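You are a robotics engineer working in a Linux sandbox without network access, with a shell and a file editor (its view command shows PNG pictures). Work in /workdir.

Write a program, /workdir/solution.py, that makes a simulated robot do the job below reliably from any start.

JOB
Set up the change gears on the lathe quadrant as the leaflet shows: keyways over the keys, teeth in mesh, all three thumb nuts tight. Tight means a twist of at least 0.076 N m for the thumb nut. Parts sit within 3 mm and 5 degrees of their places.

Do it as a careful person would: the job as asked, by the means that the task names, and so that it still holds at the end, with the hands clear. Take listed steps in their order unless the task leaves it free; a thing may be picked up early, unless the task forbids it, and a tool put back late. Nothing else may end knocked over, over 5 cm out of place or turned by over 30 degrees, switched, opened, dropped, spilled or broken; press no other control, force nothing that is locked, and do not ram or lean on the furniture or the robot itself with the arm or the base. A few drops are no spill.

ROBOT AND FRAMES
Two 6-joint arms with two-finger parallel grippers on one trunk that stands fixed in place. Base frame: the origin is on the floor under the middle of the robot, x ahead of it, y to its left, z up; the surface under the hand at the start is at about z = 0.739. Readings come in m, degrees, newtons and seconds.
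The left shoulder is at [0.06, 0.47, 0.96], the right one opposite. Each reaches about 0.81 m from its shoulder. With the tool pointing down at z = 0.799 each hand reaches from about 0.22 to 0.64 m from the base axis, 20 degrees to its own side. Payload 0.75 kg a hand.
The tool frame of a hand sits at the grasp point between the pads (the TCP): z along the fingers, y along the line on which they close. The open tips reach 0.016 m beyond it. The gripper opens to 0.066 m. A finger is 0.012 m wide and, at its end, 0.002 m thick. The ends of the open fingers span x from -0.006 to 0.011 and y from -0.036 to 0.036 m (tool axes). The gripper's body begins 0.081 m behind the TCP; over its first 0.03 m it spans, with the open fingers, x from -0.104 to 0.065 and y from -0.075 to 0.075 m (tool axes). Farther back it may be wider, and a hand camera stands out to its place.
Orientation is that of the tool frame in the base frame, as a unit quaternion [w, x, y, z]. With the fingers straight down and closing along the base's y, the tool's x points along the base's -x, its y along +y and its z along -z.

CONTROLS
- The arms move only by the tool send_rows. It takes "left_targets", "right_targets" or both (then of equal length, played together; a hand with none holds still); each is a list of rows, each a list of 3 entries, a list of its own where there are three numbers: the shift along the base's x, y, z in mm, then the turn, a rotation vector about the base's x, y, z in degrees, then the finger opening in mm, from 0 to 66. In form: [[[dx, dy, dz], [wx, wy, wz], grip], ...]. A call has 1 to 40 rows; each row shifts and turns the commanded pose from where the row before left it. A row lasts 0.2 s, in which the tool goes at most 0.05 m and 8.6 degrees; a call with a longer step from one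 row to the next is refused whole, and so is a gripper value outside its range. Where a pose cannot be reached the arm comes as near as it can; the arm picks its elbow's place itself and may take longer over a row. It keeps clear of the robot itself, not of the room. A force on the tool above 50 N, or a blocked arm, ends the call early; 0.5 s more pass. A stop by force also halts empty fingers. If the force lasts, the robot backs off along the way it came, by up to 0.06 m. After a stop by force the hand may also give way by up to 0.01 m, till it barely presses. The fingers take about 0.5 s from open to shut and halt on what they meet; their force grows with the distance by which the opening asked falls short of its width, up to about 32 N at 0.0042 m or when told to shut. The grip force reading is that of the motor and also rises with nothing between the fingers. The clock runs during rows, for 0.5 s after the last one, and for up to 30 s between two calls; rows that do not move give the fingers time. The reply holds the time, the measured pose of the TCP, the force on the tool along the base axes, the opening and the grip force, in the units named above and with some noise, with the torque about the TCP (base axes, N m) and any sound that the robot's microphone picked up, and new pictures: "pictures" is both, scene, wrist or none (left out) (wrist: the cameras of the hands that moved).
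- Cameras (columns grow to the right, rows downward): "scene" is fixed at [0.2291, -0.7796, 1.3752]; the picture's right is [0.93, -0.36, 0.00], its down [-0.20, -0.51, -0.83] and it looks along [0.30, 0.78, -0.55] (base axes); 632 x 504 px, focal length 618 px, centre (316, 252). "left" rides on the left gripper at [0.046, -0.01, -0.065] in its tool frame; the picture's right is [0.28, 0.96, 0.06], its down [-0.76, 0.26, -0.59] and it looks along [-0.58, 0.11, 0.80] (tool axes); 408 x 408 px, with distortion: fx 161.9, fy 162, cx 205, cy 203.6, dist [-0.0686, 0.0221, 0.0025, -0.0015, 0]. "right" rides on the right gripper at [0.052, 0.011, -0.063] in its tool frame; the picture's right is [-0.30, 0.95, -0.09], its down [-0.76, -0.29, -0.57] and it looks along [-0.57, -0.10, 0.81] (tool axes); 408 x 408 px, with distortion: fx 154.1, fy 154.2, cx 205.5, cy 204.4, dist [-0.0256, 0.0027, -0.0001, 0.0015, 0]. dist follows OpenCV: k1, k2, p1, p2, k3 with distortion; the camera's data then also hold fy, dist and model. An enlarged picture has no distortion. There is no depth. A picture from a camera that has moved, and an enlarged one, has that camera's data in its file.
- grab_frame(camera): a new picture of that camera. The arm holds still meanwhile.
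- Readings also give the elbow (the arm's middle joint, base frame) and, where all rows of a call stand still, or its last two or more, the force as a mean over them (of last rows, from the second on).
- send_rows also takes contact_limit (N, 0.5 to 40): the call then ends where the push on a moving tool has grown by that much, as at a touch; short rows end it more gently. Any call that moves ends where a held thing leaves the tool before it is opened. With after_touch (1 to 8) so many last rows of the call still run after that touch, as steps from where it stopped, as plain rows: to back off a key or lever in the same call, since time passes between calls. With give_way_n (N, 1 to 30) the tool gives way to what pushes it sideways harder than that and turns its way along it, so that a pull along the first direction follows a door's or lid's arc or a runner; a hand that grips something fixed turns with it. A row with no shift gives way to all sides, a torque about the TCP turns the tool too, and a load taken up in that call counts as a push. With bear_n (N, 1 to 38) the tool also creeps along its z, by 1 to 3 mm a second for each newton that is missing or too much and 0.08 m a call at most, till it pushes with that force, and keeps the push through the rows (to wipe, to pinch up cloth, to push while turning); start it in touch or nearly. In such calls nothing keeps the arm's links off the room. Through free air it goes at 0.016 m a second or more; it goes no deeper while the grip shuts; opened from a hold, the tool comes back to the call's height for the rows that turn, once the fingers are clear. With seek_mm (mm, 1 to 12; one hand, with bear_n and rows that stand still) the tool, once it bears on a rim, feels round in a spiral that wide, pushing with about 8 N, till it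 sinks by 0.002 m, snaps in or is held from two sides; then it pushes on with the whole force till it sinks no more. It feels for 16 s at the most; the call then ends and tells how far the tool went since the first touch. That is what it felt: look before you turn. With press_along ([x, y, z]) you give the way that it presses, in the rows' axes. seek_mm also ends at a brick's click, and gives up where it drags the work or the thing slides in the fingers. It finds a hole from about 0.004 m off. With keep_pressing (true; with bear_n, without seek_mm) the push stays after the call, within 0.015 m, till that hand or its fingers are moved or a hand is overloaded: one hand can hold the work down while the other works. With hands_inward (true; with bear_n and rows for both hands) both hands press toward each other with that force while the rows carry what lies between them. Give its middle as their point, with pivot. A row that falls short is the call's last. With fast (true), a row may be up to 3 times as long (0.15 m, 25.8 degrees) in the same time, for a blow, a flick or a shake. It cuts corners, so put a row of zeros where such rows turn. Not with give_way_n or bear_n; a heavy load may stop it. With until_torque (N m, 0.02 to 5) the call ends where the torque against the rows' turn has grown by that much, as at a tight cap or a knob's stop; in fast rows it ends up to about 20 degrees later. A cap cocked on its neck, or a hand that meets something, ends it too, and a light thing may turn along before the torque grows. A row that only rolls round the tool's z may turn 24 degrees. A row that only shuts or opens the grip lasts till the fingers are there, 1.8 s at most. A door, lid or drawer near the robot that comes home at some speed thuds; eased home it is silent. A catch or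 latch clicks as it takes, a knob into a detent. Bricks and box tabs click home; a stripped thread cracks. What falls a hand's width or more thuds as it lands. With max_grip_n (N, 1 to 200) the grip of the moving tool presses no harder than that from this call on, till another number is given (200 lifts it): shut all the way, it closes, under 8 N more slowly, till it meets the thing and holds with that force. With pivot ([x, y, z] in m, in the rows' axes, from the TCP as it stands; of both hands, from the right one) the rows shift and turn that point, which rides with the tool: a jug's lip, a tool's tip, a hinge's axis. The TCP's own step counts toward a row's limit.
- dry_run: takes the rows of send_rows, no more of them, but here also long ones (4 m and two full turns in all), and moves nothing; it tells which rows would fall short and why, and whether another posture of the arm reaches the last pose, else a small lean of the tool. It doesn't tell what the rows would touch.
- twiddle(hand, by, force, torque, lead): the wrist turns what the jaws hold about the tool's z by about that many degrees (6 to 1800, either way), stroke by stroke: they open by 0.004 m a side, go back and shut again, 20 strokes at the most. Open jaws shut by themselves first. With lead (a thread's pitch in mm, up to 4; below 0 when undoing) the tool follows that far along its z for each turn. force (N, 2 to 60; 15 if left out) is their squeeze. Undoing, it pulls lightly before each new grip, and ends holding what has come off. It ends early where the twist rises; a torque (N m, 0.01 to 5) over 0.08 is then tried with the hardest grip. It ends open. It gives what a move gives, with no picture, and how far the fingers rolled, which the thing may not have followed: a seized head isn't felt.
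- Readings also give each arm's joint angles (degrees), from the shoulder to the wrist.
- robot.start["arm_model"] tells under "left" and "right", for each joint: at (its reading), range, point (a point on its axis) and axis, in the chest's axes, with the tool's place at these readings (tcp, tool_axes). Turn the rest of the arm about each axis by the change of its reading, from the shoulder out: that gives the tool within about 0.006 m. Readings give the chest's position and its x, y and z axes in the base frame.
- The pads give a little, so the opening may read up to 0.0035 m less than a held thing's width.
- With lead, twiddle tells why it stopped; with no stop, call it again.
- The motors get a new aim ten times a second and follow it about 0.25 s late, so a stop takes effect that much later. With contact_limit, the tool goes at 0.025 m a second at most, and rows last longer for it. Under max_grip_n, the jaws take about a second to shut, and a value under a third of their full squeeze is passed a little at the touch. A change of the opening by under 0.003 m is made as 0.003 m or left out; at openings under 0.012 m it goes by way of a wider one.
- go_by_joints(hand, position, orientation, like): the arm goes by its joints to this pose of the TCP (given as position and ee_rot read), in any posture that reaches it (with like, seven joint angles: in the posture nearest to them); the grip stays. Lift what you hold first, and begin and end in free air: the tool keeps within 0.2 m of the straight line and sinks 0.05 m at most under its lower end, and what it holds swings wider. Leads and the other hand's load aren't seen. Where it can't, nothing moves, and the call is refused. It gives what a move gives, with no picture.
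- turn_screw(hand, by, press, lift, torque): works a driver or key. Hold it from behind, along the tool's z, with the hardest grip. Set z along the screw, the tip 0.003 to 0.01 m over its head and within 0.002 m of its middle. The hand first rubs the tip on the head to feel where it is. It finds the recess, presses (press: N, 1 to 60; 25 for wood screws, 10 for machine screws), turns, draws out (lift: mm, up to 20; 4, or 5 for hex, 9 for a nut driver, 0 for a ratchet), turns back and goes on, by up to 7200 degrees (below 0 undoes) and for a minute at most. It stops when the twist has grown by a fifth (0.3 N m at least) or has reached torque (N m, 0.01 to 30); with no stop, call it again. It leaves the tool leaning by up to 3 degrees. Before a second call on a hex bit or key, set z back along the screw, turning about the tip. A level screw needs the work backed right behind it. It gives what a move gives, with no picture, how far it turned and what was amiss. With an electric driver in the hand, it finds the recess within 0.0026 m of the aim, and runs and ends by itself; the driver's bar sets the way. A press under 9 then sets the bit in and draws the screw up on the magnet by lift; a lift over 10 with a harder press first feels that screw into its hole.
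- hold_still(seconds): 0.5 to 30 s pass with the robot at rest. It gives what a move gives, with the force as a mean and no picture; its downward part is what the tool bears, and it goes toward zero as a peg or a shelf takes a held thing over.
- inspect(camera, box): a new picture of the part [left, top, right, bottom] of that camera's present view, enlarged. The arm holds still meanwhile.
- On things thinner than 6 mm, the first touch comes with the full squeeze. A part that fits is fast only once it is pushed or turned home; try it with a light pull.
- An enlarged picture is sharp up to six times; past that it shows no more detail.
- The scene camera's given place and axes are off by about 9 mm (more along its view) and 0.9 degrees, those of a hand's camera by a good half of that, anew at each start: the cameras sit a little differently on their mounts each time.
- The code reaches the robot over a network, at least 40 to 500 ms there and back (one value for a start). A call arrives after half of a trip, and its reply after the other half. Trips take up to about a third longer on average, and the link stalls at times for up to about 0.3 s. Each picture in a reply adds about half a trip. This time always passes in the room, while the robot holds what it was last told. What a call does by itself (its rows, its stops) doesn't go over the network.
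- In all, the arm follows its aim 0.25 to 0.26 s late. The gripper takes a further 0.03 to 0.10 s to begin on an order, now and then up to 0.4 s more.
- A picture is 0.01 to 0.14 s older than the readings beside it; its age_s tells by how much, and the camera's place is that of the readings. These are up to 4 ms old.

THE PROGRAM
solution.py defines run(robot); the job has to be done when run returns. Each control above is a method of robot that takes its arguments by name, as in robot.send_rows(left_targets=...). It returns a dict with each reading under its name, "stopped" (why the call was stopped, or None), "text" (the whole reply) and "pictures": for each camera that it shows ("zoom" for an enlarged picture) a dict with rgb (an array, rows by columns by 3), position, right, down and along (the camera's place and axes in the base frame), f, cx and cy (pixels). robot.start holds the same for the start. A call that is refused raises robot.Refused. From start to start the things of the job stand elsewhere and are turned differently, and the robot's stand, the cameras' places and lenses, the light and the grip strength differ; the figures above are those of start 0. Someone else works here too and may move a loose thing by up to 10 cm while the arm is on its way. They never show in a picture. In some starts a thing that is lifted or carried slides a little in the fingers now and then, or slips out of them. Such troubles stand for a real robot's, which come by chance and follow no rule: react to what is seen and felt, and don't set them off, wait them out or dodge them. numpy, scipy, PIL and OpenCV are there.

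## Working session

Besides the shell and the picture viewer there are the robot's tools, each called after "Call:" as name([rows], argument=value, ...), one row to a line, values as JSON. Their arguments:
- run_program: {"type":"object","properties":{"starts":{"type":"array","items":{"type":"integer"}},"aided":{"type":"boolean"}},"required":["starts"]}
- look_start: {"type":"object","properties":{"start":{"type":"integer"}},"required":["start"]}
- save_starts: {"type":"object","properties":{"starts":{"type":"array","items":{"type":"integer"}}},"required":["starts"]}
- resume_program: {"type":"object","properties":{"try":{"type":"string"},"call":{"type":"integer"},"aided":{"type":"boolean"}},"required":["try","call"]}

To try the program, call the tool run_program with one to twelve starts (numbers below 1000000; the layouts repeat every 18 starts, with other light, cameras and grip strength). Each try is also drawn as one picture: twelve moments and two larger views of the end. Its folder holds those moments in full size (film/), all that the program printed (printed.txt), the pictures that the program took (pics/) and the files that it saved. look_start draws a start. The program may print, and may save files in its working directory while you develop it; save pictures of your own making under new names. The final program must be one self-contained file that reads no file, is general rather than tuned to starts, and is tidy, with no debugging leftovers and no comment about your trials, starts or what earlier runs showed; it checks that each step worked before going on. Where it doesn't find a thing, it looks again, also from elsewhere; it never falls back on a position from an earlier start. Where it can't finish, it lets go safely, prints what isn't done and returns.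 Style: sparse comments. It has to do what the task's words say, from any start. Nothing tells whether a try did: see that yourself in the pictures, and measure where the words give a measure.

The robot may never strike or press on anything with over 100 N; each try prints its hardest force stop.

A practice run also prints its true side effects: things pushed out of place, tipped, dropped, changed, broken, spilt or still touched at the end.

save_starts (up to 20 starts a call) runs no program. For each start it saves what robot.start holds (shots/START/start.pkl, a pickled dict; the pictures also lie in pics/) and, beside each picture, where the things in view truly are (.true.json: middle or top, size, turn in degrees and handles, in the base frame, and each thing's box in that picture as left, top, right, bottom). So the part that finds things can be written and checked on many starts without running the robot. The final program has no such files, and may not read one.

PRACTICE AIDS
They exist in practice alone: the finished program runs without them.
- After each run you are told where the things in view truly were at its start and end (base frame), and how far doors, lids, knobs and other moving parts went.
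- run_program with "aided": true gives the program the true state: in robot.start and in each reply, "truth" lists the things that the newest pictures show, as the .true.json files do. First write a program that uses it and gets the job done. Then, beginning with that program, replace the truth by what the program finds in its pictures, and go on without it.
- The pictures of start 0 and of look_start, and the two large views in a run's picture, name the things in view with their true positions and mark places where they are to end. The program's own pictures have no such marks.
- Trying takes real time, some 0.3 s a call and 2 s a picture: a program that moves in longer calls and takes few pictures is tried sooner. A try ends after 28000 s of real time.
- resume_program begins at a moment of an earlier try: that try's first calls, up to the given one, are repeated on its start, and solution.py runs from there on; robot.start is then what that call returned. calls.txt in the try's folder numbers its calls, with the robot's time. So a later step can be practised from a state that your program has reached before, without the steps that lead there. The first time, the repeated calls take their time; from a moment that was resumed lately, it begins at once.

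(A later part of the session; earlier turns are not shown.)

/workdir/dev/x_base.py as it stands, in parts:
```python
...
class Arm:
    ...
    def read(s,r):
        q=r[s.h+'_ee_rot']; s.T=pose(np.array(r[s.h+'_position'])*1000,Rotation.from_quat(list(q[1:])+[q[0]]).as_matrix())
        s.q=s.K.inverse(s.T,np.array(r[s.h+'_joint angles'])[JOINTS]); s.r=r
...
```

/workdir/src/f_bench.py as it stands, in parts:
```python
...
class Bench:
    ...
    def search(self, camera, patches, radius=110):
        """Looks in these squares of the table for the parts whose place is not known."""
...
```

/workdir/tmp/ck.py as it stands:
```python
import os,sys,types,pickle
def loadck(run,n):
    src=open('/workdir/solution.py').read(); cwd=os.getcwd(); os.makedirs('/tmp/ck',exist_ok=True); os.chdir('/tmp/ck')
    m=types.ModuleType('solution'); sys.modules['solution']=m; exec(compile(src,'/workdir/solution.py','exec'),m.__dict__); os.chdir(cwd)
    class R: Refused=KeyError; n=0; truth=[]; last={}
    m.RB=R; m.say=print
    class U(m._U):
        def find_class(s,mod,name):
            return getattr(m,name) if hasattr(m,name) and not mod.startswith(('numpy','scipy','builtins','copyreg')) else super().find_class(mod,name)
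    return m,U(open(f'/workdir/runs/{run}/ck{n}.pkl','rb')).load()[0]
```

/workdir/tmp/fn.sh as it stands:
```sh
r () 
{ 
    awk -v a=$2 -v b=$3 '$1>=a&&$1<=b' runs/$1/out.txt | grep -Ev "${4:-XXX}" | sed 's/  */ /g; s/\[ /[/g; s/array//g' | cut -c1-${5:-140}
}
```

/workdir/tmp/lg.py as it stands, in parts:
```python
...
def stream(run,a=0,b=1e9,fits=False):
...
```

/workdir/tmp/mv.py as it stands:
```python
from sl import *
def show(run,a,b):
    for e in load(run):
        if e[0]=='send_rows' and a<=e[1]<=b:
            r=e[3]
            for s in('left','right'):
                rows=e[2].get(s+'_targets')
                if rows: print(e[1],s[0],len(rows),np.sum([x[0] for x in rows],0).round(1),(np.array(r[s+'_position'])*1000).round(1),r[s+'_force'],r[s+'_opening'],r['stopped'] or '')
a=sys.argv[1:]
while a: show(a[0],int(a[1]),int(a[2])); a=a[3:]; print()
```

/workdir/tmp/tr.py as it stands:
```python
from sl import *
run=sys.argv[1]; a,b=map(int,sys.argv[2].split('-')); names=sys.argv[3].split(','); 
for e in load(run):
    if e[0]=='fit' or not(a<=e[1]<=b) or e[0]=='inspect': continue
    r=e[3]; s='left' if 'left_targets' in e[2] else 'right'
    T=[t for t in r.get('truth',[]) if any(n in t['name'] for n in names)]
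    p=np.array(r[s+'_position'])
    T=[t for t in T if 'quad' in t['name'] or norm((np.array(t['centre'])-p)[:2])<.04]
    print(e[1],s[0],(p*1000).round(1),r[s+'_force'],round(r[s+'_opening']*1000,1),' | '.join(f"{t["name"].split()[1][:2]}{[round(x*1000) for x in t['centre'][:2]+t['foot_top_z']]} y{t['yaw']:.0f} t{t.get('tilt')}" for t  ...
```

```bash
cd /workdir && . tmp/fn.sh; r 047_start49 800 846 'keyed|wind' 190 | head -40; cd tmp; python3 mv.py 047_start49 828 843; python3 tr.py 047_start49 828-843 nut
```

```text
800 lower 26.40 [-0.4 -0.7 3.4 -0.3 0.1 0. ]
800 thread spacer A 0 29.82 29.40 F7 q-80 bus 280,41 763 y-2 t0|spa 280,40 777 y-1 t0
806 look left quadrant 0.58 seen 0.97 inn [0.1 -0.1 0. -0. 0.1 0. ] err [0.9 -0.7 1.8 -0.3]
807 measure left spacer 0.74 seen 1.00 inn [-0.1 -0.4 0.1 -0. 0.1 0.2] err [1.2 -1.1 0.1 -0.1]
807 EXAMINE spacer A [0.4 -0.2 29.8 -0.1 -0. -0.8] F0 q-80 bus 280,41 763 y-2 t0|spa 280,41 777 y-1 t0
807 CK 12 mount thumb nut A 39.9
811 look right thumb nut 0.58 seen 1.00 inn [-2.4 4.2 6.4 -0.2 0.1 0.5] err [1.9 0.9 2.2 -19.5]
811 flip 0.40 0.15
811 plan thumb nut right 0.91 [(0, 0.7, -2), (0, 0.92, -29)]
816 look right thumb nut 0.62 seen 1.00 inn [-0.1 -0.3 0. 0.1 0.1 -0.1] err [1.9 0.6 1.9 -19.6]
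821 look right thumb nut 0.64 seen 1.00 inn [0.1 0.3 -0.1 0. -0. 0. ] err [2.1 0.9 1.8 -19.5]
823 close_in [0.5 0.1 -0.2 -0. -0. 0.1]
824 clasp 24.20 25.29
827 measure right thumb nut 0.70 seen 0.76 inn [0.1 0.2 -0.1 -0.1 0.1 0. ] err [1.8 1.6 1.6 -19.5]
827 hold [-0.3 -0.2 -0.2 0.1 0. 0. ]
830 measure right thumb nut 0.68 seen 0.76 inn [-0.1 -0.7 -2.7 -0.5 0.1 0. ] err [0.8 -1.1 -0.4 -15. ]
830 hold [0.5 -0. 2.2 -0.1 0.3 0.1]
831 look right quadrant 0.53 seen 0.39 inn [0.3 -0.9 -0.7 -0.2 -0.1 0.1] err [1.2 -1.7 1. -0.2]
836 lower 47.40 [0.8 -0.9 0.8 0.1 -0.1 -0.2]
837 lower 44.60 [0.9 -0.6 3.8 -0.1 -0.1 -0.2]
837 thread thumb nut A 0 48.43 47.60 F3 q-80 nut 280,44 794 y161 t17
841 TEXT ['heard: thud']
842 TEXT ['heard: thud']
844 look right quadrant 0.54 seen 0.86 inn [-0.6 0. -0.4 -0.1 0.1 0.1] err [0.5 -0.5 1.2 -0.1]
845 measure right thumb nut 0.28 seen 1.00 inn [-2.2 -2.8 -2.6 1.2 -0.9 -0. ] err [-117.7 521.8 49.8 175. ]
846 measure right thumb nut 0.64 seen 1.00 inn [-2.2 -2.8 -10.9 1.6 -1.2 0.8] err [-117.6 521.8 41.1 175.8]
828 r 17 [-158.7  318.5   -5.2] [283.5  34.9 846.2] [-6.2, -13.6, 0.9] 0.0238 
829 r 5 [ -1.1  -2.9 -23.9] [283.7  34.2 827.9] [0.0, -0.9, 3.0] 0.0238 
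832 r 1 [ 0.1  0.5 -3.3] [284.1  34.4 823.8] [-1.8, -2.7, 2.1] 0.0238 
833 r 1 [0.2 1.2 2.6] [284.1  35.3 820.8] [3.4, 6.4, 0.8] 0.0238 
834 r 1 [-0.1 -0.9 -1.4] [283.1  33.9 816.9] [4.3, 7.8, -0.8] 0.0238 
835 r 1 [1.  3.3 2.5] [283.5  34.6 820.4] [-3.0, -10.0, -0.5] 0.0238 
836 r 1 [ -1.   -4.4 -12. ] [283.8  33.8 816.7] [1.8, 1.6, 2.3] 0.0238 
837 r 1 [1.4 4.4 1.7] [283.9  34.1 816.8] [-6.5, -14.7, 2.9] 0.0238 
838 r 16 [ 0.   0.  -0.4] [286.5  36.2 816.9] [-2.4, -8.3, 2.4] 0.0238 
839 r 1 [ 5.5 -1.1  8.9] [287.   35.4 819.1] [-4.9, -11.0, -0.9] 0.0238 
840 r 4 [0. 0. 0.] [287.1  36.2 819.4] [0.8, 3.3, 0.3] 0.0312 
841 r 6 [ 1.4  1.8 38.3] [288.4  36.7 844.6] [1.3, 0.2, -3.9] 0.0312 
842 r 16 [-5.5 -2.5 32.6] [284.3  34.8 879.1] [2.1, 5.9, -3.4] 0.0312 
843 r 1 [0. 0. 0.] [284.6  35.1 878.3] [4.3, 9.9, 1.1] 0.0659 

828 r [283.5  34.9 846.2] [-6.2, -13.6, 0.9] 23.8 nu[280, 41, 826, 841] y82 t1
829 r [283.7  34.2 827.9] [0.0, -0.9, 3.0] 23.8 nu[281, 40, 808, 823] y82 t1
832 r [284.1  34.4 823.8] [-1.8, -2.7, 2.1] 23.8 nu[281, 40, 804, 819] y82 t1
833 r [284.1  35.3 820.8] [3.4, 6.4, 0.8] 23.8 nu[281, 41, 801, 816] y82 t1
834 r [283.1  33.9 816.9] [4.3, 7.8, -0.8] 23.8 nu[280, 44, 793, 817] y81 t17
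835 r [283.5  34.6 820.4] [-3.0, -10.0, -0.5] 23.8 nu[280, 44, 797, 821] y81 t17
836 r [283.8  33.8 816.7] [1.8, 1.6, 2.3] 23.8 nu[280, 44, 793, 817] y81 t17
837 r [283.9  34.1 816.8] [-6.5, -14.7, 2.9] 23.8 nu[280, 44, 794, 817] y81 t17
838 r [286.5  36.2 816.9] [-2.4, -8.3, 2.4] 23.8 nu[287, 42, 794, 817] y-39 t14
839 r [287.   35.4 819.1] [-4.9, -11.0, -0.9] 23.8 nu[287, 41, 796, 819] y-39 t14
840 r [287.1  36.2 819.4] [0.8, 3.3, 0.3] 31.2 
841 r [288.4  36.7 844.6] [1.3, 0.2, -3.9] 31.2 
842 r [284.3  34.8 879.1] [2.1, 5.9, -3.4] 31.2 
843 r [284.6  35.1 878.3] [4.3, 9.9, 1.1] 65.9 
```

```bash
cd /workdir && cat src/e_arm.py
```

```text
from d_belief import *
#---


# ---------------------------------------------------------------- the arms

JOINTS = [0, 1, 3, 4, 5, 6]
FRICTION = np.array([0.3, 0.73, 0.46, 0.12, 0.12, 0.3])  # how far each joint trails its command
SAG = np.array([0, 4.6, 1.5, 6.7, 3.6, 0])  # degrees for each metre of the hand's lever
STIFFNESS = np.array([0.75, 4.6, 4.0, 0.17, 0.65, 0.18])  # N m a degree
FOLDED = 147  # the elbow's angle at which the arm nears itself
DOWN = np.diag([-1.0, 1.0, -1.0])


class Chain:
    """Kinematics of one arm."""

    def __init__(self, start, side):
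        model = start["arm_model"][side]
        chest = pose(np.array(start["chest position"]) * 1000, np.array(start["chest axes"]).T)
        self.zero, self.range = np.array(model["at"])[JOINTS], np.array(model["range"])[JOINTS]
        self.range[2, 1] = min(self.range[2, 1], FOLDED)
        self.points = apply(chest, np.array(model["point"])[JOINTS] * 1000)
        self.axes = unit(np.array(model["axis"])[JOINTS] @ chest[:3, :3].T)
        axes = Rotation.from_matrix(chest[:3, :3] @ np.array(model["tool_axes"]).T).as_matrix()
        self.tool = pose(apply(chest, np.array(model["tcp"]) * 1000), axes)
        self.shoulder, elbow, wrist = self.points[[1, 2, 4]]
        self.wrist, self.links = apply(inv(self.tool), wrist), norm([elbow - self.shoulder, wrist - elbow], axis=1)

    def forward(self, q):
        """The tool's pose and its derivative by the joint angles."""
        T, axes, points = np.eye(4), [], []
        for a, p, R in zip(self.axes, self.points, rot(self.axes * (q - self.zero)[:, None])):
            axes.append(T[:3, :3] @ a)
            points.append(apply(T, p))
            T = T @ pose(p - R @ p, R)
        T = T @ self.tool
        return T, np.hstack([np.radians(np.cross(axes, T[:3, 3] - points)), axes]).T

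    def sag(self, q):
        T, J = self.forward(q)
        levers = np.degrees((lever(T[:3, :3] @ [-30, 0, -100]) @ J)[2]) / 1000
        levers[1] -= 0.88 * levers[2]
        return SAG * levers

    def stretch(self, T):
        return norm(apply(T, self.wrist) - self.shoulder) / self.links.sum()

    def bend(self, T):
        """The angle between forearm and tool. A nearly straight wrist steers badly."""
        out, (upper, fore) = apply(T, self.wrist) - self.shoulder, self.links
        dip = np.degrees(np.arccos((out @ out + fore ** 2 - upper ** 2) / (2 * fore * norm(out))))
        return angle(rot(dip * unit(np.cross(Z, out))) @ out, T[:3, 2])

    def inverse(self, T, q=None):
        out = apply(T, self.wrist) - self.shoulder
        T = pose(T[:3, 3] - out * max(1 - 0.99 / self.stretch(T), 0), T)
        if q is None:
            q = self.zero.copy()
            q[0] += wrap(heading(out) - heading(self.points[4] - self.shoulder)) * self.axes[0, 2]
            F, J = self.forward(q)
            q[5] = wrap(q[5] + (heading(T[:3, 1]) - heading(F[:3, 1])) * np.sign(J[5, 5]))
        for _ in range(25):
            F, J = self.forward(q)
            error = offset(T, F)
            step = np.linalg.solve(J.T @ J + 1e-4 * np.eye(6), J.T @ error)
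            q = q + step * min(1, 25 / (abs(step).max() + 1e-9))
            if abs(step).max() < 0.05:
                break
        return q


def send(moves, **options):
    """Plays rows for one arm, or for both at once."""
    arms, n = list(moves), max(map(len, moves.values()))
    for rows in moves.values():
        rows += [[[0, 0, 0], [0, 0, 0], rows[-1][2]]] * (n - len(rows))
    for i in range(0, n, 40):
        reply = arms[0].robot.send_rows(**{f"{arm.side}_targets": moves[arm][i:i + 40] for arm in arms}, **options)
        for arm in arms:
            arm.note(reply)
        if any(arm.stopped or arm.short for arm in arms):
            break


def follow(paths, learn=0.25):
    """Leads the arms through these joint angles and learns how far they sag."""
    send({arm: arm.rows(arm.commands(path)) for arm, path in paths.items()})
    for arm, path in paths.items():
        if arm.stopped:
            raise Setback(arm.stopped)
        if not arm.short:
            arm.bias = np.clip(arm.bias + learn * np.clip(path[-1] - arm.q, -1.5, 1.5), -5, 5)


class Arm:
    """Moves the tool to true poses. `hold` is the pose of the held `part` in the tool's frame."""
    scaled, blur = False, 0.002

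    def __init__(self, robot, side, belief):
        self.robot, self.side, self.belief = robot, side, belief
        self.chain, self.block = Chain(robot.start, side), belief.reserve([1.5, 1.5, 1.5, 3, 3, 3])
        self.sign = np.sign(self.chain.shoulder[1])
        self.bias, self.part, self.hold = np.zeros(6), None, None
        self.note(robot.start)
        self.command, self.adrift, self.gap = self.order(self.q), True, min(self.opening, 66)
        self.camera = Camera(robot, side, belief, self)

    def note(self, reply):
        get = lambda name: np.array(reply[f"{self.side}_{name}"])
        self.read = pose(get("position") * 1000, Rotation.from_quat(np.roll(get("ee_rot"), -1)).as_matrix())
        self.angles, self.twist = get("joint angles"), -get("moment") @ self.read[:3, 2]
        self.q = self.chain.inverse(self.read, self.angles[JOINTS])
        self.opening, self.stopped = get("opening") * 1000, reply.get("stopped")
        self.short = any(key.startswith(f"{self.side} hand out of reach") for key in reply)
        if self.stopped or self.short:
            self.command, self.adrift = self.read if self.stopped else self.order(self.q), True

    def renew_command(self):
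        """After a stop the commanded pose is only roughly known. This sets it anew, in free air."""
        if self.adrift:
            T = self.chain.forward(self.q + self.chain.sag(self.q))[0]
            with contextlib.suppress(self.robot.Refused):
                reply = self.robot.go_by_joints(
                    hand=self.side, position=(T[:3, 3] / 1000).tolist(), like=self.angles.tolist(),
                    orientation=np.roll(Rotation.from_matrix(T[:3, :3]).as_quat(), 1).tolist())
                self.command, self.adrift, self.bias = T, False, np.zeros(6)
                self.note(reply)

    def order(self, q):
        """The pose to command so that the soft joints come to these angles."""
        return self.chain.forward(q + self.chain.sag(q) + self.bias)[0]

    @property
    def offsets(self):
        return self.belief.x[self.block]

    def state(self, q=None):
        T, J = self.chain.forward((self.q if q is None else q) + self.offsets)
        return T, J @ np.eye(Belief.SIZE)[self.block]

    @property
    def pose(self):
        return self.state()[0]

    def aim(self, p, lean=0.0, roll=0.0, sway=0.0):
        """The tool at `p`, pointing down but for a lean away from the shoulder and a sway across."""
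        return pose(p, rot(heading(p - self.chain.shoulder) * Z) @ rot([sway, -lean, 0]) @ rot(roll * Z) @ DOWN)

    def joints_for(self, T):
        q = self.chain.inverse(T) - self.offsets
        return np.r_[q[:5], wrap(q[5])]

    def reaches(self, T, caution=1.0):
        if self.chain.stretch(T) > 0.98 - 0.02 * caution:
            return False
        q, spare = self.joints_for(T), caution * np.array([5, 3, 5, 5, 5, 20])
        return bool(np.all((q > self.chain.range[:, 0] + spare) & (q < self.chain.range[:, 1] - spare)))

    def facing(self, p, distance, lean=0, roll=0, sway=0):
        """A pose within reach in which the fingers point at `p` from that distance."""
        poses = [self.aim(p, a, roll, sway) @ pose(-distance * Z) for a in (*range(lean, 56, 5), -15, -30, 55)]
        return next((T for T in poses if self.reaches(T)), poses[-1])

    def rows(self, poses, gaps=None, turn=8.2):
        rows = []
        for i, T in enumerate(poses):
            d, self.command = offset(T, self.command), T
            n = int(max(norm(d[:3]) / 45, norm(d[3:]) / turn)) + 1
            rows += [[(d[:3] / n).tolist(), (d[3:] / n).tolist(), float(gaps[i] if gaps else self.gap)]] * n
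        return rows

    def commands(self, path):
        """Poses that lead the joints by as much as friction holds them back."""
        last, poses = self.q, []
        for q in path:
            lead = FRICTION * np.clip((q - last) * len(path) / 0.15, -1, 1)
            if not poses and len(path) > 1:
                poses.append(self.order(last + lead))
            poses.append(self.order(q + lead))
            last = q
        return poses

    def path(self, T, n):
        start, q, path = self.pose, self.q + self.offsets, []
        for i in range(n):
            q = self.chain.inverse(nudge(start, offset(T, start) * (i + 1) / n), q)
            path.append(q - self.offsets)
        return path

    def line(self, T, step=6.0, learn=0.25):
        d = offset(T, self.pose)
        follow({self: self.path(T, int(max(norm(d[:3]) / step, norm(d[3:]) / 6)) + 1)}, learn)

    def swing(self, T):
        """Goes by the joints, but without sagging on the way."""
        change, start, path = self.joints_for(T) - self.q, self.pose[2, 3], []
        n = int(abs(change / [3, 3, 4, 5, 5, 7]).max()) + 3
        speed = np.minimum(np.minimum(np.arange(1, n + 1), np.arange(n, 0, -1)), 3)
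        for k in np.cumsum(speed) / speed.sum():
            q = self.q + self.offsets + change * k
            F = self.chain.forward(q)[0]
            path.append(self.chain.inverse(raised(F, start + k * (T[2, 3] - start) - F[2, 3]), q) - self.offsets)
        follow({self: path})

    def settle(self, T, tolerance, tries=8):
        """The joints stick and slip, so aim again until the tool has come to rest close enough. Gives the miss."""
        for i in range(tries):
            self.line(T)
            error = offset(T, self.pose) / [1, 1, 2, 2, 2, 2]
            if max(norm(error[:2]), abs(error[2:]).max()) < tolerance * (1 + i / tries):
                break
        return norm(error[:3])

    def bear(self, T, force, stir=0.0, twist=0.0):
        """Presses down at `T` with about that force while the wrist circles the fingertips."""
        q = self.chain.inverse(T, self.q + self.offsets)
        torques = -force * np.degrees(self.chain.forward(q)[1][2]) / 1000
        q = q - self.offsets + torques / STIFFNESS + FRICTION * np.clip(torques / 2, -1, 1) ** 3
        k = np.linspace(0, 1, 24 if stir or twist else 4)
        sway = np.c_[1.3 * stir * np.cos(25 * k), 0.8 * stir * np.sin(25 * k), twist * np.sin(4 * np.pi * k)]
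        sway *= np.sin(np.pi * k)[:, None]
        send({self: self.rows([self.order(q + np.r_[0, 0, 0, d]) for d in sway])})

    def grip(self, *gaps):
        gaps = np.clip(gaps, 0, 66).tolist()
        self.gap = gaps[-1]
        send({self: self.rows([self.command] * len(gaps), gaps)})

    def roll(self, by, lead=0.0, step=7.5, **options):
        turns = np.linspace(0, by, int(np.ceil(abs(by) / step)) + 1)[1:]
        poses = [self.command @ pose(lead * a / 360 * Z) @ spin(a) for a in turns]
        send({self: self.rows(poses, turn=step + 0.5)}, **options)

    def clasp(self, width, slack=2.5):
        """Shuts the fingers gently and tells whether they hold something that wide."""
        self.grip(*np.arange(min(self.gap, width + 7), width - 7, -3.2), 0)
        return abs(self.opening + 1 - width) < slack

    def release(self):
        self.line(self.pose, learn=0)
        self.grip(*self.opening + np.array([-1, 3, 7, 7]))
```

```bash
cd /workdir && for d in runs/04[457]_*; do grep -h 'thread thumb nut' $d/out.txt | awk -v d=${d#runs/} '$6<2{printf "%s%s:%s/%s/%s ", $5,$6,$7,$9,$NF} END{print " " d}' | cut -c1-260; done
```

```text
A0:50.64/F3/t5 A1:47.97/F7/t0 B0:48.58/F6/t0 C0:48.11/F8/t0  044_start24
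A0:48.18/F8/t0 B0:47.91/F3/t0 C0:48.21/F8/t0  044_start25
 044_start26
A0:46.71/F1/t0 B0:47.16/F5/t0  044_start27
A0:46.71/F4/t6 B0:46.68/F5/t0 C0:47.39/F7/t0  044_start28
 044_start29
A0:49.07/F3/t1 A1:48.98/F5/t0 A1:47.87/F8/t0 B0:48.87/F10/t0 C0:48.79/F13/t0  044_start30
A0:46.85/F4/t0 B0:46.88/F4/t0 C0:46.62/F8/t0  044_start31
A0:47.98/F7/t7 B0:46.24/F4/t0 C0:46.95/F3/t0  044_start32
A0:48.05/F4/t1 B0:48.74/F7/t0 C0:47.37/F9/t0  044_start33
A0:47.70/F7/t0 B0:46.79/F5/t0 C0:46.99/F5/t0  044_start34
A0:48.12/F10/t0 B0:48.77/F6/t0 C0:48.21/F5/t0  044_start35
A0:46.85/F5/t0 B0:46.24/F4/t0 C0:48.15/F8/t7  045_start26
A0:47.45/F3/t0 B1:47.56/F7/t2 C0:46.83/F2/t0  045_start27
A0:46.30/F4/t0 B0:46.70/F4/t0 C0:47.09/F6/t0  045_start29
 045_start36
A0:46.08/F1/t0 B0:45.91/F7/t0 C0:46.14/F6/t0  045_start37
A0:48.43/F11/t0 B0:48.65/F9/t0 C0:49.41/F8/t0 C1:49.17/F12/t2  045_start38
A0:46.32/F4/t0  045_start39
A0:47.68/F4/t6 B0:48.74/F4/t8 C0:47.16/F11/t0  045_start40
A0:45.76/F-0/t0 B0:45.60/F2/t0 C0:45.78/F5/t0  045_start41
A0:47.77/F8/t1 B0:47.78/F6/t7 C0:46.04/F4/t0  045_start45
A1:49.12/F5/t0 A0:49.04/F6/t0 A1:49.48/F10/t3 B0:48.75/F8/t0  045_start48
A0:48.72/F8/t6 B0:47.83/F6/t0 C0:47.84/F6/t0  045_start52
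A0:46.87/F9/t0 B0:46.37/F3/t0 C0:48.17/F7/t7  047_start26
A0:48.31/F4/t1 A0:46.86/F6/t0 B0:46.55/F7/t0 C0:47.16/F5/t0  047_start27
A0:47.95/F6/t0 B0:48.30/F11/t0 C0:48.62/F8/t0  047_start36
A0:46.51/F4/t0 B0:46.34/F6/t0 C0:46.46/F4/t0  047_start39
A0:47.10/F6/t0 B0:47.14/F3/t0 C0:47.82/F6/t0  047_start40
A0:47.73/F8/t0 B0:47.96/F3/t0 C0:47.83/F6/t0  047_start42
A0:47.98/F3/t0 B0:47.65/F3/t0 C0:47.45/F5/t0  047_start43
A0:46.63/F3/t0 B0:46.63/F5/t0 C0:46.81/F7/t0  047_start46
A0:48.87/F6/t0 B0:49.27/F12/t0 B1:49.17/F7/t1 B0:49.21/F6/t0 B1:49.44/F8/t0 C0:49.18/F9/t0 C1:49.08/F11/t0 C0:49.16/F10/t0 C1:50.09/F11/t5 C0:49.77/F11/t0 C1:49.60/F11/t1 C0:49.23/F13/t0 C1:49.33/F15/t0 C0:49.08/F14/t0 C1:49.33/F12/t1 C0:49.50/F10/t0 C1:49.25/
A0:48.43/F3/t17 A0:48.49/F4/t20 A0:47.72/F12/t0 B0:46.92/F5/t0  047_start49
A0:46.81/F4/t0 B0:47.03/F5/t0 C0:47.44/F4/t0  047_start50
A0:49.07/F6/t5 A0:47.94/F7/t1 B0:47.49/F6/t0 C0:49.38/F10/t7 C0:47.91/F11/t0  047_start51
```

```bash
cd /workdir/tmp; python3 tr.py 047_start49 960-976 nut; python3 mv.py 047_start49 963 970; cd ..; . tmp/fn.sh; r 047_start49 1385 1445 'keyed|wind' 190 | head -40; cd tmp; python3 tr.py 047_start49 1418-1436 nut
```

```text
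960 r [282.8  33.7 827.9] [1.2, 1.9, 2.9] 24.2 nu[280, 41, 808, 824] y-139 t1
963 r [282.6  33.1 820.9] [2.1, 2.3, 1.7] 24.2 nu[280, 40, 801, 817] y-137 t1
964 r [282.7  32.5 818.7] [-2.2, -7.6, 0.2] 24.2 nu[280, 39, 799, 814] y-137 t1
965 r [283.4  31.7 818.8] [-3.0, -6.9, -3.1] 24.2 nu[280, 39, 799, 814] y-137 t0
966 r [284.8  34.1 820.9] [2.5, 1.3, -0.8] 24.2 nu[282, 41, 801, 816] y-137 t1
967 r [282.2  31.9 816.3] [0.3, 1.3, -2.2] 23.8 nu[278, 45, 793, 819] y-116 t20
968 r [282.9  33.5 820.8] [-5.5, -10.3, 0.0] 23.8 nu[279, 47, 797, 824] y-116 t20
969 r [284.   34.2 816.9] [0.0, 1.7, 2.4] 23.8 nu[280, 47, 793, 820] y-116 t20
970 r [284.   34.1 816.4] [-0.8, -2.9, 3.8] 23.8 nu[280, 47, 793, 819] y-116 t20
971 r [285.4  34.2 816.3] [2.0, 1.8, 4.4] 23.8 nu[289, 39, 793, 820] y124 t21
972 r [287.4  33.1 818.8] [-1.1, -2.7, -0.1] 23.8 nu[291, 37, 795, 822] y124 t22
973 r [287.6  33.3 818.8] [-1.1, -2.4, -1.0] 30.8 
974 r [288.9  33.1 844.7] [0.3, 1.0, -4.7] 30.8 
975 r [284.4  36.3 880.2] [4.3, 12.1, -2.3] 30.8 
976 r [285.   37.2 880. ] [3.7, 7.6, 0.8] 65.9 
963 r 3 [ 1.7 -1.1 -7. ] [282.6  33.1 820.9] [2.1, 2.3, 1.7] 0.0242 
964 r 1 [0.3 2.2 0.3] [282.7  32.5 818.7] [-2.2, -7.6, 0.2] 0.0242 
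965 r 1 [1.6 2.3 9.4] [283.4  31.7 818.8] [-3.0, -6.9, -3.1] 0.0242 
966 r 1 [-0.6  1.5 -1.1] [284.8  34.1 820.9] [2.5, 1.3, -0.8] 0.0242 
967 r 1 [-2.5 -4.1 -3.8] [282.2  31.9 816.3] [0.3, 1.3, -2.2] 0.0238 
968 r 1 [3.2 2.6 2.6] [282.9  33.5 820.8] [-5.5, -10.3, 0.0] 0.0238 
969 r 1 [ -1.8  -4.3 -12.7] [284.   34.2 816.9] [0.0, 1.7, 2.4] 0.0238 
970 r 1 [-0.4  0.2 -2.9] [284.   34.1 816.4] [-0.8, -2.9, 3.8] 0.0238 

1387 look right quadrant 0.45 seen 0.54 inn [-0. 0. -0.3 0. -0.1 -0.1] err [0.8 -1. 3.2 -0.3]
1388 measure right thumb nut 0.69 seen 1.00 inn [0.2 0.3 -1.1 0.1 -0.6 0. ] err [1.8 -1.3 1.9 9.7]
1425 look right quadrant 0.44 seen 0.55 inn [0.1 0.1 -0. -0. -0. 0. ] err [0.9 -0.9 3.4 -0.3]
1426 measure right thumb nut 0.63 seen 1.00 inn [0.1 0.2 -0.6 0.1 -0.5 0. ] err [0.8 -1.2 2.2 -153.3]
1435 CK 14 mount thumb nut C 39.9
1440 look right thumb nut 0.16 seen 1.00 inn [-0.4 6.2 2.8 2.4 -0.5 2.3] err [433.5 -292.2 -21.4 16.4]
1440 SETBACK the thumb nut is not where it was
1418 r [306.8  -9.  807. ] [0.6, 3.1, 0.1] 24.6 nu[305, -2, 788, 803] y90 t0
1419 r [306.7  -8.9 807. ] [-0.6, 0.9, -0.2] 24.6 nu[305, -2, 788, 803] y83 t0
1420 r [306.6  -8.9 807. ] [-0.1, 0.4, -1.5] 24.6 nu[305, -2, 788, 803] y76 t0
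1421 r [306.4  -8.8 807. ] [3.5, 4.6, -0.1] 24.2 nu[305, -2, 788, 803] y73 t0
1422 r [305.7  -8.7 807.3] [-0.1, -1.4, 0.2] 23.8 nu[305, -2, 788, 803] y73 t0
1423 r [305.8  -8.8 807.3] [-0.7, -1.1, -1.7] 35.9 nu[305, -2, 788, 803] y73 t0
1424 r [306.3  -8.4 809. ] [-3.5, -5.5, -1.8] 35.9 nu[305, -2, 788, 803] y73 t0
1427 r [308.   -7.6 809.4] [-2.7, -1.2, 2.2] 35.9 nu[305, -2, 788, 803] y73 t0
1428 r [307.3  -8.9 809.5] [-2.4, -3.9, 2.3] 35.9 nu[305, -2, 788, 803] y73 t0
1429 r [308.5  -8.6 808.7] [-2.9, -5.1, 1.1] 35.9 nu[305, -2, 788, 803] y73 t0
1430 r [307.9  -9.5 808.6] [-3.0, -6.0, 2.0] 35.9 nu[305, -2, 788, 803] y73 t0
1431 r [307.4  -9.3 808.2] [-0.5, -2.0, 0.0] 35.9 nu[305, -2, 788, 803] y73 t0
1432 r [307.1  -8.9 808.2] [-1.4, -2.6, 1.1] 23.8 nu[305, -2, 788, 803] y73 t0
1433 r [307.3  -8.8 808.2] [0.4, -2.0, 0.3] 23.8 nu[305, -2, 788, 803] y73 t0
1434 r [307.4  -9.  808.3] [-3.3, -5.6, 1.4] 34.7 nu[305, -2, 788, 803] y73 t0
1435 r [307.6  -7.4 845.3] [-1.3, 1.3, -4.3] 34.7 nu[305, -2, 788, 803] y73 t0
1436 r [ 679.8 -273.7  848.4] [-6.8, -3.3, 1.1] 34.7 
```

```bash
cd /workdir/tmp; cat lg.py; cat > tip.py <<'E'
from ck import *
from lg import *
import glob,re,numpy as np
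for d in sorted(glob.glob('/workdir/runs/04[57]_*')):
    run=d.split('/')[-1]; txt=open(d+'/out.txt').read()
    z=[float(x) for x in re.findall(r'thread thumb nut . \d (\S+) .* t0',txt)]
    if not z: continue
    n=int(re.search(r'(\d+) CK 12',txt)[1]); m,J=loadck(run,n)
    e=next(iter(stream(run,0,0))); tr=e[3]['truth']
    q=[t for t in tr if 'quad' in t['name']][0]; nut=[t for t in tr if 'nut' in t['name']][0]
    s=q['size'][0]/.2218
    print(run,'scale %.3f est %.3f'%(s,J.belief.scale),'q',q['size'],'h/s %.1f'%(q['size'][2]*1000/s),q['foot_top_z'],'nut',nut['size'],'z %.1f'%np.median(z), 'mm %.1f'%(np.median(z)*J.belief.scale))
E
python3 tip.py
```

```text
import pickle
def stream(run,a=0,b=1e9,fits=False):
    f=open('/workdir/runs/'+run+'/log.pkl','rb')
    while True:
        try: e=pickle.load(f)
        except Exception: return
        if e[0]=='fit':
            if fits and a<=e[1]<=b: yield e
            continue
        if e[1]>b: return
        if e[1]>=a: yield e
045_start26 scale 1.041 est 1.042 q [0.231, 0.119, 0.051] h/s 49.0 [0.75, 0.801] nut [0.025, 0.025, 0.015] z 46.5 mm 48.5
045_start27 scale 0.942 est 0.939 q [0.209, 0.107, 0.046] h/s 48.8 [0.748, 0.794] nut [0.023, 0.023, 0.013] z 47.1 mm 44.3
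045_start29 scale 1.037 est 1.034 q [0.23, 0.118, 0.051] h/s 49.2 [0.745, 0.796] nut [0.025, 0.025, 0.015] z 46.7 mm 48.3
045_start37 scale 1.010 est 1.008 q [0.224, 0.115, 0.05] h/s 49.5 [0.734, 0.783] nut [0.024, 0.024, 0.014] z 46.1 mm 46.4
045_start38 scale 1.046 est 1.043 q [0.232, 0.12, 0.052] h/s 49.7 [0.739, 0.79] nut [0.025, 0.025, 0.015] z 48.6 mm 50.8
045_start39 scale 1.037 est 1.035 q [0.23, 0.118, 0.051] h/s 49.2 [0.748, 0.799] nut [0.025, 0.025, 0.015] z 46.3 mm 47.9
045_start40 scale 0.924 est 0.922 q [0.205, 0.106, 0.045] h/s 48.7 [0.747, 0.793] nut [0.022, 0.022, 0.013] z 47.2 mm 43.5
045_start41 scale 1.010 est 1.009 q [0.224, 0.115, 0.05] h/s 49.5 [0.746, 0.796] nut [0.024, 0.024, 0.014] z 45.8 mm 46.2
045_start45 scale 0.942 est 0.939 q [0.209, 0.107, 0.046] h/s 48.8 [0.748, 0.794] nut [0.023, 0.023, 0.013] z 46.0 mm 43.2
045_start48 scale 1.055 est 1.058 q [0.234, 0.121, 0.052] h/s 49.3 [0.731, 0.783] nut [0.025, 0.025, 0.015] z 49.1 mm 51.9
045_start52 scale 1.023 est 1.024 q [0.227, 0.117, 0.05] h/s 48.9 [0.747, 0.798] nut [0.025, 0.025, 0.014] z 47.8 mm 49.0
047_start26 scale 1.041 est 1.042 q [0.231, 0.119, 0.051] h/s 49.0 [0.75, 0.801] nut [0.025, 0.025, 0.015] z 46.6 mm 48.6
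047_start27 scale 0.942 est 0.939 q [0.209, 0.107, 0.046] h/s 48.8 [0.748, 0.794] nut [0.023, 0.023, 0.013] z 46.9 mm 44.0
047_start36 scale 1.055 est 1.051 q [0.234, 0.12, 0.052] h/s 49.3 [0.739, 0.791] nut [0.025, 0.025, 0.015] z 48.3 mm 50.8
047_start39 scale 1.037 est 1.035 q [0.23, 0.118, 0.051] h/s 49.2 [0.748, 0.799] nut [0.025, 0.025, 0.015] z 46.5 mm 48.1
047_start40 scale 0.924 est 0.923 q [0.205, 0.106, 0.045] h/s 48.7 [0.747, 0.793] nut [0.022, 0.022, 0.013] z 47.1 mm 43.5
047_start42 scale 0.929 est 0.925 q [0.206, 0.106, 0.046] h/s 49.5 [0.749, 0.795] nut [0.022, 0.022, 0.013] z 47.8 mm 44.2
047_start43 scale 0.947 est 0.947 q [0.21, 0.108, 0.047] h/s 49.6 [0.745, 0.791] nut [0.023, 0.023, 0.013] z 47.6 mm 45.1
047_start46 scale 1.032 est 1.027 q [0.229, 0.118, 0.051] h/s 49.4 [0.734, 0.785] nut [0.025, 0.025, 0.015] z 46.6 mm 47.9
047_start48 scale 1.055 est 1.057 q [0.234, 0.121, 0.052] h/s 49.3 [0.731, 0.783] nut [0.025, 0.025, 0.015] z 49.3 mm 52.1
047_start49 scale 1.060 est 1.054 q [0.235, 0.121, 0.052] h/s 49.1 [0.744, 0.796] nut [0.025, 0.025, 0.015] z 47.3 mm 49.9
047_start50 scale 1.078 est 1.074 q [0.239, 0.123, 0.053] h/s 49.2 [0.73, 0.783] nut [0.026, 0.026, 0.015] z 47.0 mm 50.5
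047_start51 scale 1.069 est 1.068 q [0.237, 0.122, 0.053] h/s 49.6 [0.734, 0.787] nut [0.026, 0.026, 0.015] z 47.7 mm 50.9
```

```bash
cd /workdir && cat src/c_shapes.py
```

```text
from b_vision import *
#---


# ---------------------------------------------------------------- shapes of the kit, at nominal size
# An outline is an array of edge points with their tangents. A solid is a ring:
# (x, y, inner radius, outer radius, bottom, top).

def circle(r, z, centre=(0, 0), n=None):
    n = n or int(np.clip(4 * r, 16, 72))
    a = (np.arange(n) + 0.5) * 2 * np.pi / n
    s, c = np.sin(a), np.cos(a)
    return np.stack([centre[0] + r * c, centre[1] + r * s, z + 0 * a, -s, c, 0 * a], 1)


def line(a, b, n):
    a, b = np.array(a, float), np.array(b, float)
    return np.hstack([a + (np.arange(n)[:, None] + 0.5) / n * (b - a), np.tile(unit(b - a), (n, 1))])


def polyline(points, counts):
    return np.vstack([line(a, b, n) for a, b, n in zip(points, points[1:], counts)])


def flanks(eye, r, bottom, top, centre=(0, 0)):
    d = eye[:2] - centre
    a, b = np.arctan2(d[1], d[0]), np.arccos(r / max(norm(d), r))
    feet = [centre + r * np.array([np.cos(t), np.sin(t)]) for t in (a - b, a + b)]
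    return np.vstack([line([*p, bottom], [*p, top], int(top - bottom)) for p in feet])


def moved(T, edges):
    return np.hstack([apply(T, edges[:, :3]), edges[:, 3:] @ T[:3, :3].T])


def unhidden(edges, eye, solids):
    P = edges[:, :3]
    ray, clear = eye - P + 1e-6, np.ones(len(P), bool)
    for x, y, inner, outer, bottom, top in solids:
        ends = np.sort([(bottom + 0.2 - P[:, 2]) / ray[:, 2], (top - 0.2 - P[:, 2]) / ray[:, 2]], 0).clip(0, 1)
        p, d = P[:, :2] - [x, y], ray[:, :2]
        nearest = np.clip(-(p * d).sum(1) / (d * d).sum(1), *ends)
        a, b, least = (np.hypot(*(p + d * t[:, None]).T) for t in (*ends, nearest))
        clear &= (ends[1] <= ends[0]) | (least > outer - 0.15) | (np.maximum(a, b) < inner + 0.1)
    return edges[clear]


class Kind:
    """A turned part, standing on its origin with its key or keyway along x."""

    def __init__(self, name, solids, rings, width, grip_z, key=np.zeros((0, 6)), teeth=0):
        self.name, self.width, self.grip_z, self.key, self.teeth = name, width, grip_z, key, teeth
        self.solids = np.c_[np.zeros((len(solids), 2)), solids]
        self.rings = np.vstack([circle(r, z) for r, z in rings])
        self.radius, self.height = max(width / 2, *self.solids[:, 3]), self.rings[:, 2].max()
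        self.points = np.vstack([circle(self.radius, z, n=16)[:, :3] for z in (0, self.height)])
        tooth = np.vstack([line([width / 2 - 3.45, 0.7 * s, 9.63], [width / 2, 0.29 * s, 9.63], 2) for s in (-1, 1)])
        self.marks = np.vstack([key] + [moved(spin(360 * k / teeth), tooth) for k in range(teeth)])

    def body(self, eye):
        """The edges that look the same however the part is turned about its axis."""
        sides = [] if self.teeth else [flanks(eye, *solid[3:]) for solid in self.solids]
        return unhidden(np.vstack([self.rings] + sides), eye, self.solids)

    def outline(self, eye):
        return np.vstack([self.body(eye), unhidden(self.marks, eye, self.solids)])

    def sketch(self, eye):
        """The part as it looks from afar, where teeth blur into a disc."""
        if not self.teeth:
            return self.body(eye)
        r = self.radius - 1
        edges = [circle(r, 0.5), circle(r, 9.5), circle(8.1, 9.5), flanks(eye, r, 0.5, 9.5)]
        return unhidden(np.vstack(edges), eye, self.solids)

    def on_stud(self, z):
        """The part as it looks at that height on its stud, which fills the bore."""
        kind, core = copy.copy(self), [(self.solids[0, 2] - 0.1, SHOULDER), (3.9, TIP - 1.3)]
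        kind.solids = np.vstack([self.solids] + [(0, 0, -1, r, 0, max(top - z, 1)) for r, top in core])
        return kind

    def stances(self, tilt):
        """The part resting with this tilt, facing every way."""
        c, s = abs(np.cos(np.radians(tilt))), np.sin(np.radians(tilt))
        T = pose((self.radius * s + self.height / 2 * c) * Z, rot(tilt * Y)) @ pose(-self.height / 2 * Z)
        return [spin(a) @ T for a in range(0, 360, 30 if s > 0.1 else 360)]


KEY = np.vstack([polyline([[9.6, 1.96, 3], [9.6, 1.96, 20.7], [9.6, 1.02, 22.56], [9.6, 0, 22.56]], [8, 4, 3]),
                 line([8, 1.02, 22.56], [9.6, 1.02, 22.56], 3), line([8, 1.96, 20.7], [9.6, 1.96, 20.7], 3),
                 polyline([[8, 1.96, 3], [9.6, 1.96, 3], [9.6, 0, 3]], [2, 3])])
KEY = np.vstack([KEY, KEY * [1, -1, 1, 1, -1, 1]])
KEYWAY = polyline([[8.6, 2.24, 10], [9.94, 2.24, 10], [9.94, -2.24, 10], [8.6, -2.24, 10]], [4, 10, 4])
BORE = [(8.81, 10), (8.08, 9.28), (8.08, 0.72)]


def gear(name, teeth):
    radius = 0.75 * (teeth + 2)
    return Kind(name, [(8.08, radius - 1, 0.5, 9.3)], BORE + [(12.8, 10)], 2 * radius, 2, KEYWAY, teeth)


IRON, STEEL = gear("iron gear", 36), gear("steel gear", 26)
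BRASS, FIBRE = gear("brass gear", 28), gear("fibre gear", 34)
SPACER = Kind("spacer", [(8.08, 13, 0.6, 9.3)], BORE + [(12.51, 10), (13, 9.44), (13, 0.4)], 26, 2, KEYWAY)
BUSH = Kind("bush", [(5.08, 8, 3, 22.8), (5.08, 11, 0.5, 2.3)],
            [(7.49, 23.5), (8, 22.87), (5.59, 23.5), (5.08, 22.9), (11, 0.34), (11, 2.28), (10.6, 3), (5.59, 0)],
            16, 8, KEY)
BUSH_TOP = Kind("bush", [(5.08, 8, 13, 22.8)], [(7.49, 23.5), (8, 22.87), (5.59, 23.5)], 16, 8, KEY[KEY[:, 2] > 13])
NUT = Kind("thumb nut", [(4.33, 11.8, 3.5, 13.4), (4.33, 10, 0.55, 3.5)],
           [(11.52, 14), (12, 13.43), (4.84, 14), (4.33, 13.45), (12, 3.5), (10, 3), (10, 0.55), (9.5, 0), (4.84, 0),
            (4.33, 0.55)], 24, 5.5)
BOSS = Kind("boss", [(15.9, 29.1, 0, 21.2)], [(29.1, 21.85), (15.9, 21.25)], 58.2, 0)
WALL = Kind("wall of the boss", [(-1, 6.6, 0, 21.2)], [(6.6, 21.2)], 15.3, 13)
STUD = Kind("stud", [(-1, 5, 0, 23.5)], [(5, 23.5)], 10, 9)
PEGS = [Kind("peg", [(-1, r, 0, 8), (-1, 7.4, 8, 12)], [(r, 0), (r, 8), (7.4, 8), (7.4, 12)], 2 * r, 0)
        for r in (11, 13)]
KNURL = np.vstack([line([x, y, 4], [x, y, 13], 3) for x, y in circle(11.8, 0, n=40)[:, :2]])
GEARS = [IRON, STEEL, BRASS, FIBRE]
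TIGHT_FITS = GEARS + [SPACER]

STUDS = {"A": (-76.46, -1.91), "B": (-32.57, 14.08), "C": (8.66, -7.83)}
FOOT, PLATE, LOWER, UPPER, SHOULDER, TIP = -1.5, 16.4, 19.4, 29.4, 39.9, 47.6
BOSS_AT = 82 * X
STUD_SOLIDS = np.array([(*c, -1, r, PLATE, top) for c in STUDS.values() for r, top in ((4.9, SHOULDER), (3.9, 46.3))])
STUD_RINGS = np.vstack([circle(r, z, c) for c in STUDS.values() for r, z in ((5, PLATE), (4.9, SHOULDER), (2.93, TIP))])


def plate_rim():
    corners = np.array([[66.44, 26.78], [1.5, 58.2], [-111, 44.09], [-111, -44.09], [1.5, -58.2], [66.44, -26.78]])
    edges, last = [], corners[0]
    for i, r in enumerate((41.9, 18.6, 18.6, 41.9), 1):
        a, b = unit(corners[i] - corners[i - 1]), unit(corners[i + 1] - corners[i])
        bend = np.arccos(a @ b)
        begin = corners[i] - a * r * np.tan(bend / 2)
        centre, t = begin + r * np.array([-a[1], a[0]]), np.arctan2(a[1], a[0]) + bend * np.arange(0.05, 1, 0.1)
        edges += [line([*last, 0], [*begin, 0], int(norm(begin - last) / 2.5)),
                  np.c_[centre[0] + r * np.sin(t), centre[1] - r * np.cos(t), 0 * t, np.cos(t), np.sin(t), 0 * t]]
        last = corners[i] + b * r * np.tan(bend / 2)
    return np.vstack(edges + [line([*last, 0], [*corners[5], 0], 24)])


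RIM = plate_rim()
FOOTPRINT = np.vstack([RIM[::4, :3], circle(BOSS.radius, 0, BOSS_AT, 16)[:, :3]])


def plate_outline(eye):
    out = np.c_[RIM[:, 4], -RIM[:, 3], RIM[:, 5]]
    facing, fillet = ((eye - RIM[:, :3]) * out).sum(1), 2.1
    near, sight = facing > 0, unit(np.c_[facing + fillet, eye[2] - PLATE + fillet + 0 * facing])
    top = RIM.copy()
    top[:, :3] += out * np.where(near, -0.29, fillet * (sight[:, 1] - 1))[:, None]
    top[:, 2] = np.where(near, 14.7, PLATE - fillet * (1 + sight[:, 0]))
    sides = [flanks(eye, *side, c) for c in STUDS.values() for side in ((5, 18, 38), (4, 42.5, 46))]
    return np.vstack([RIM[near], top, STUD_RINGS] + sides)


# Corners of a finger in the tool's frame, counted from its inner face: at the tip and farther back.
FINGER_TIP = np.array([[8.4, 0, 16.3], [-1.5, 0, 16], [8.35, 1.76, 16.3], [-1.5, 1.76, 16]])
FINGER_BACK = np.array([[19.4, 5.64, -40], [-21.6, 5.64, -40], [19.5, 26.6, -40], [-21.6, 26.6, -40]])


def finger(opening, side, back):
    return (FINGER_TIP + back * (FINGER_BACK - FINGER_TIP) + (opening / 2 - 0.09) * Y) * [1, side, 1]


def finger_outline(opening):
    edges = []
    for side in (-1, 1):
        tip, back = finger(opening, side, 0), finger(opening, side, 0.45)
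        edges += [line(tip[0], tip[1], 14), line(tip[0], tip[2], 3), line(tip[1], back[1], 24),
                  line(tip[2], back[2], 24)]
    return np.vstack(edges)


def hand_points(opening):
    fingers = np.vstack([finger(opening, side, back) for side in (-1, 1) for back in (0, .07, .15, .25, .4, .6, .8, 1)])
    body = list(itertools.product(np.linspace(-104, 65, 9), np.linspace(-75, 75, 8), [-81]))
    camera = list(itertools.product((35, 55, 72), (-35, -12, 12, 35), [-62]))
    return np.vstack([fingers, (fingers[::2] + fingers[1::2]) / 2, body, camera])
```

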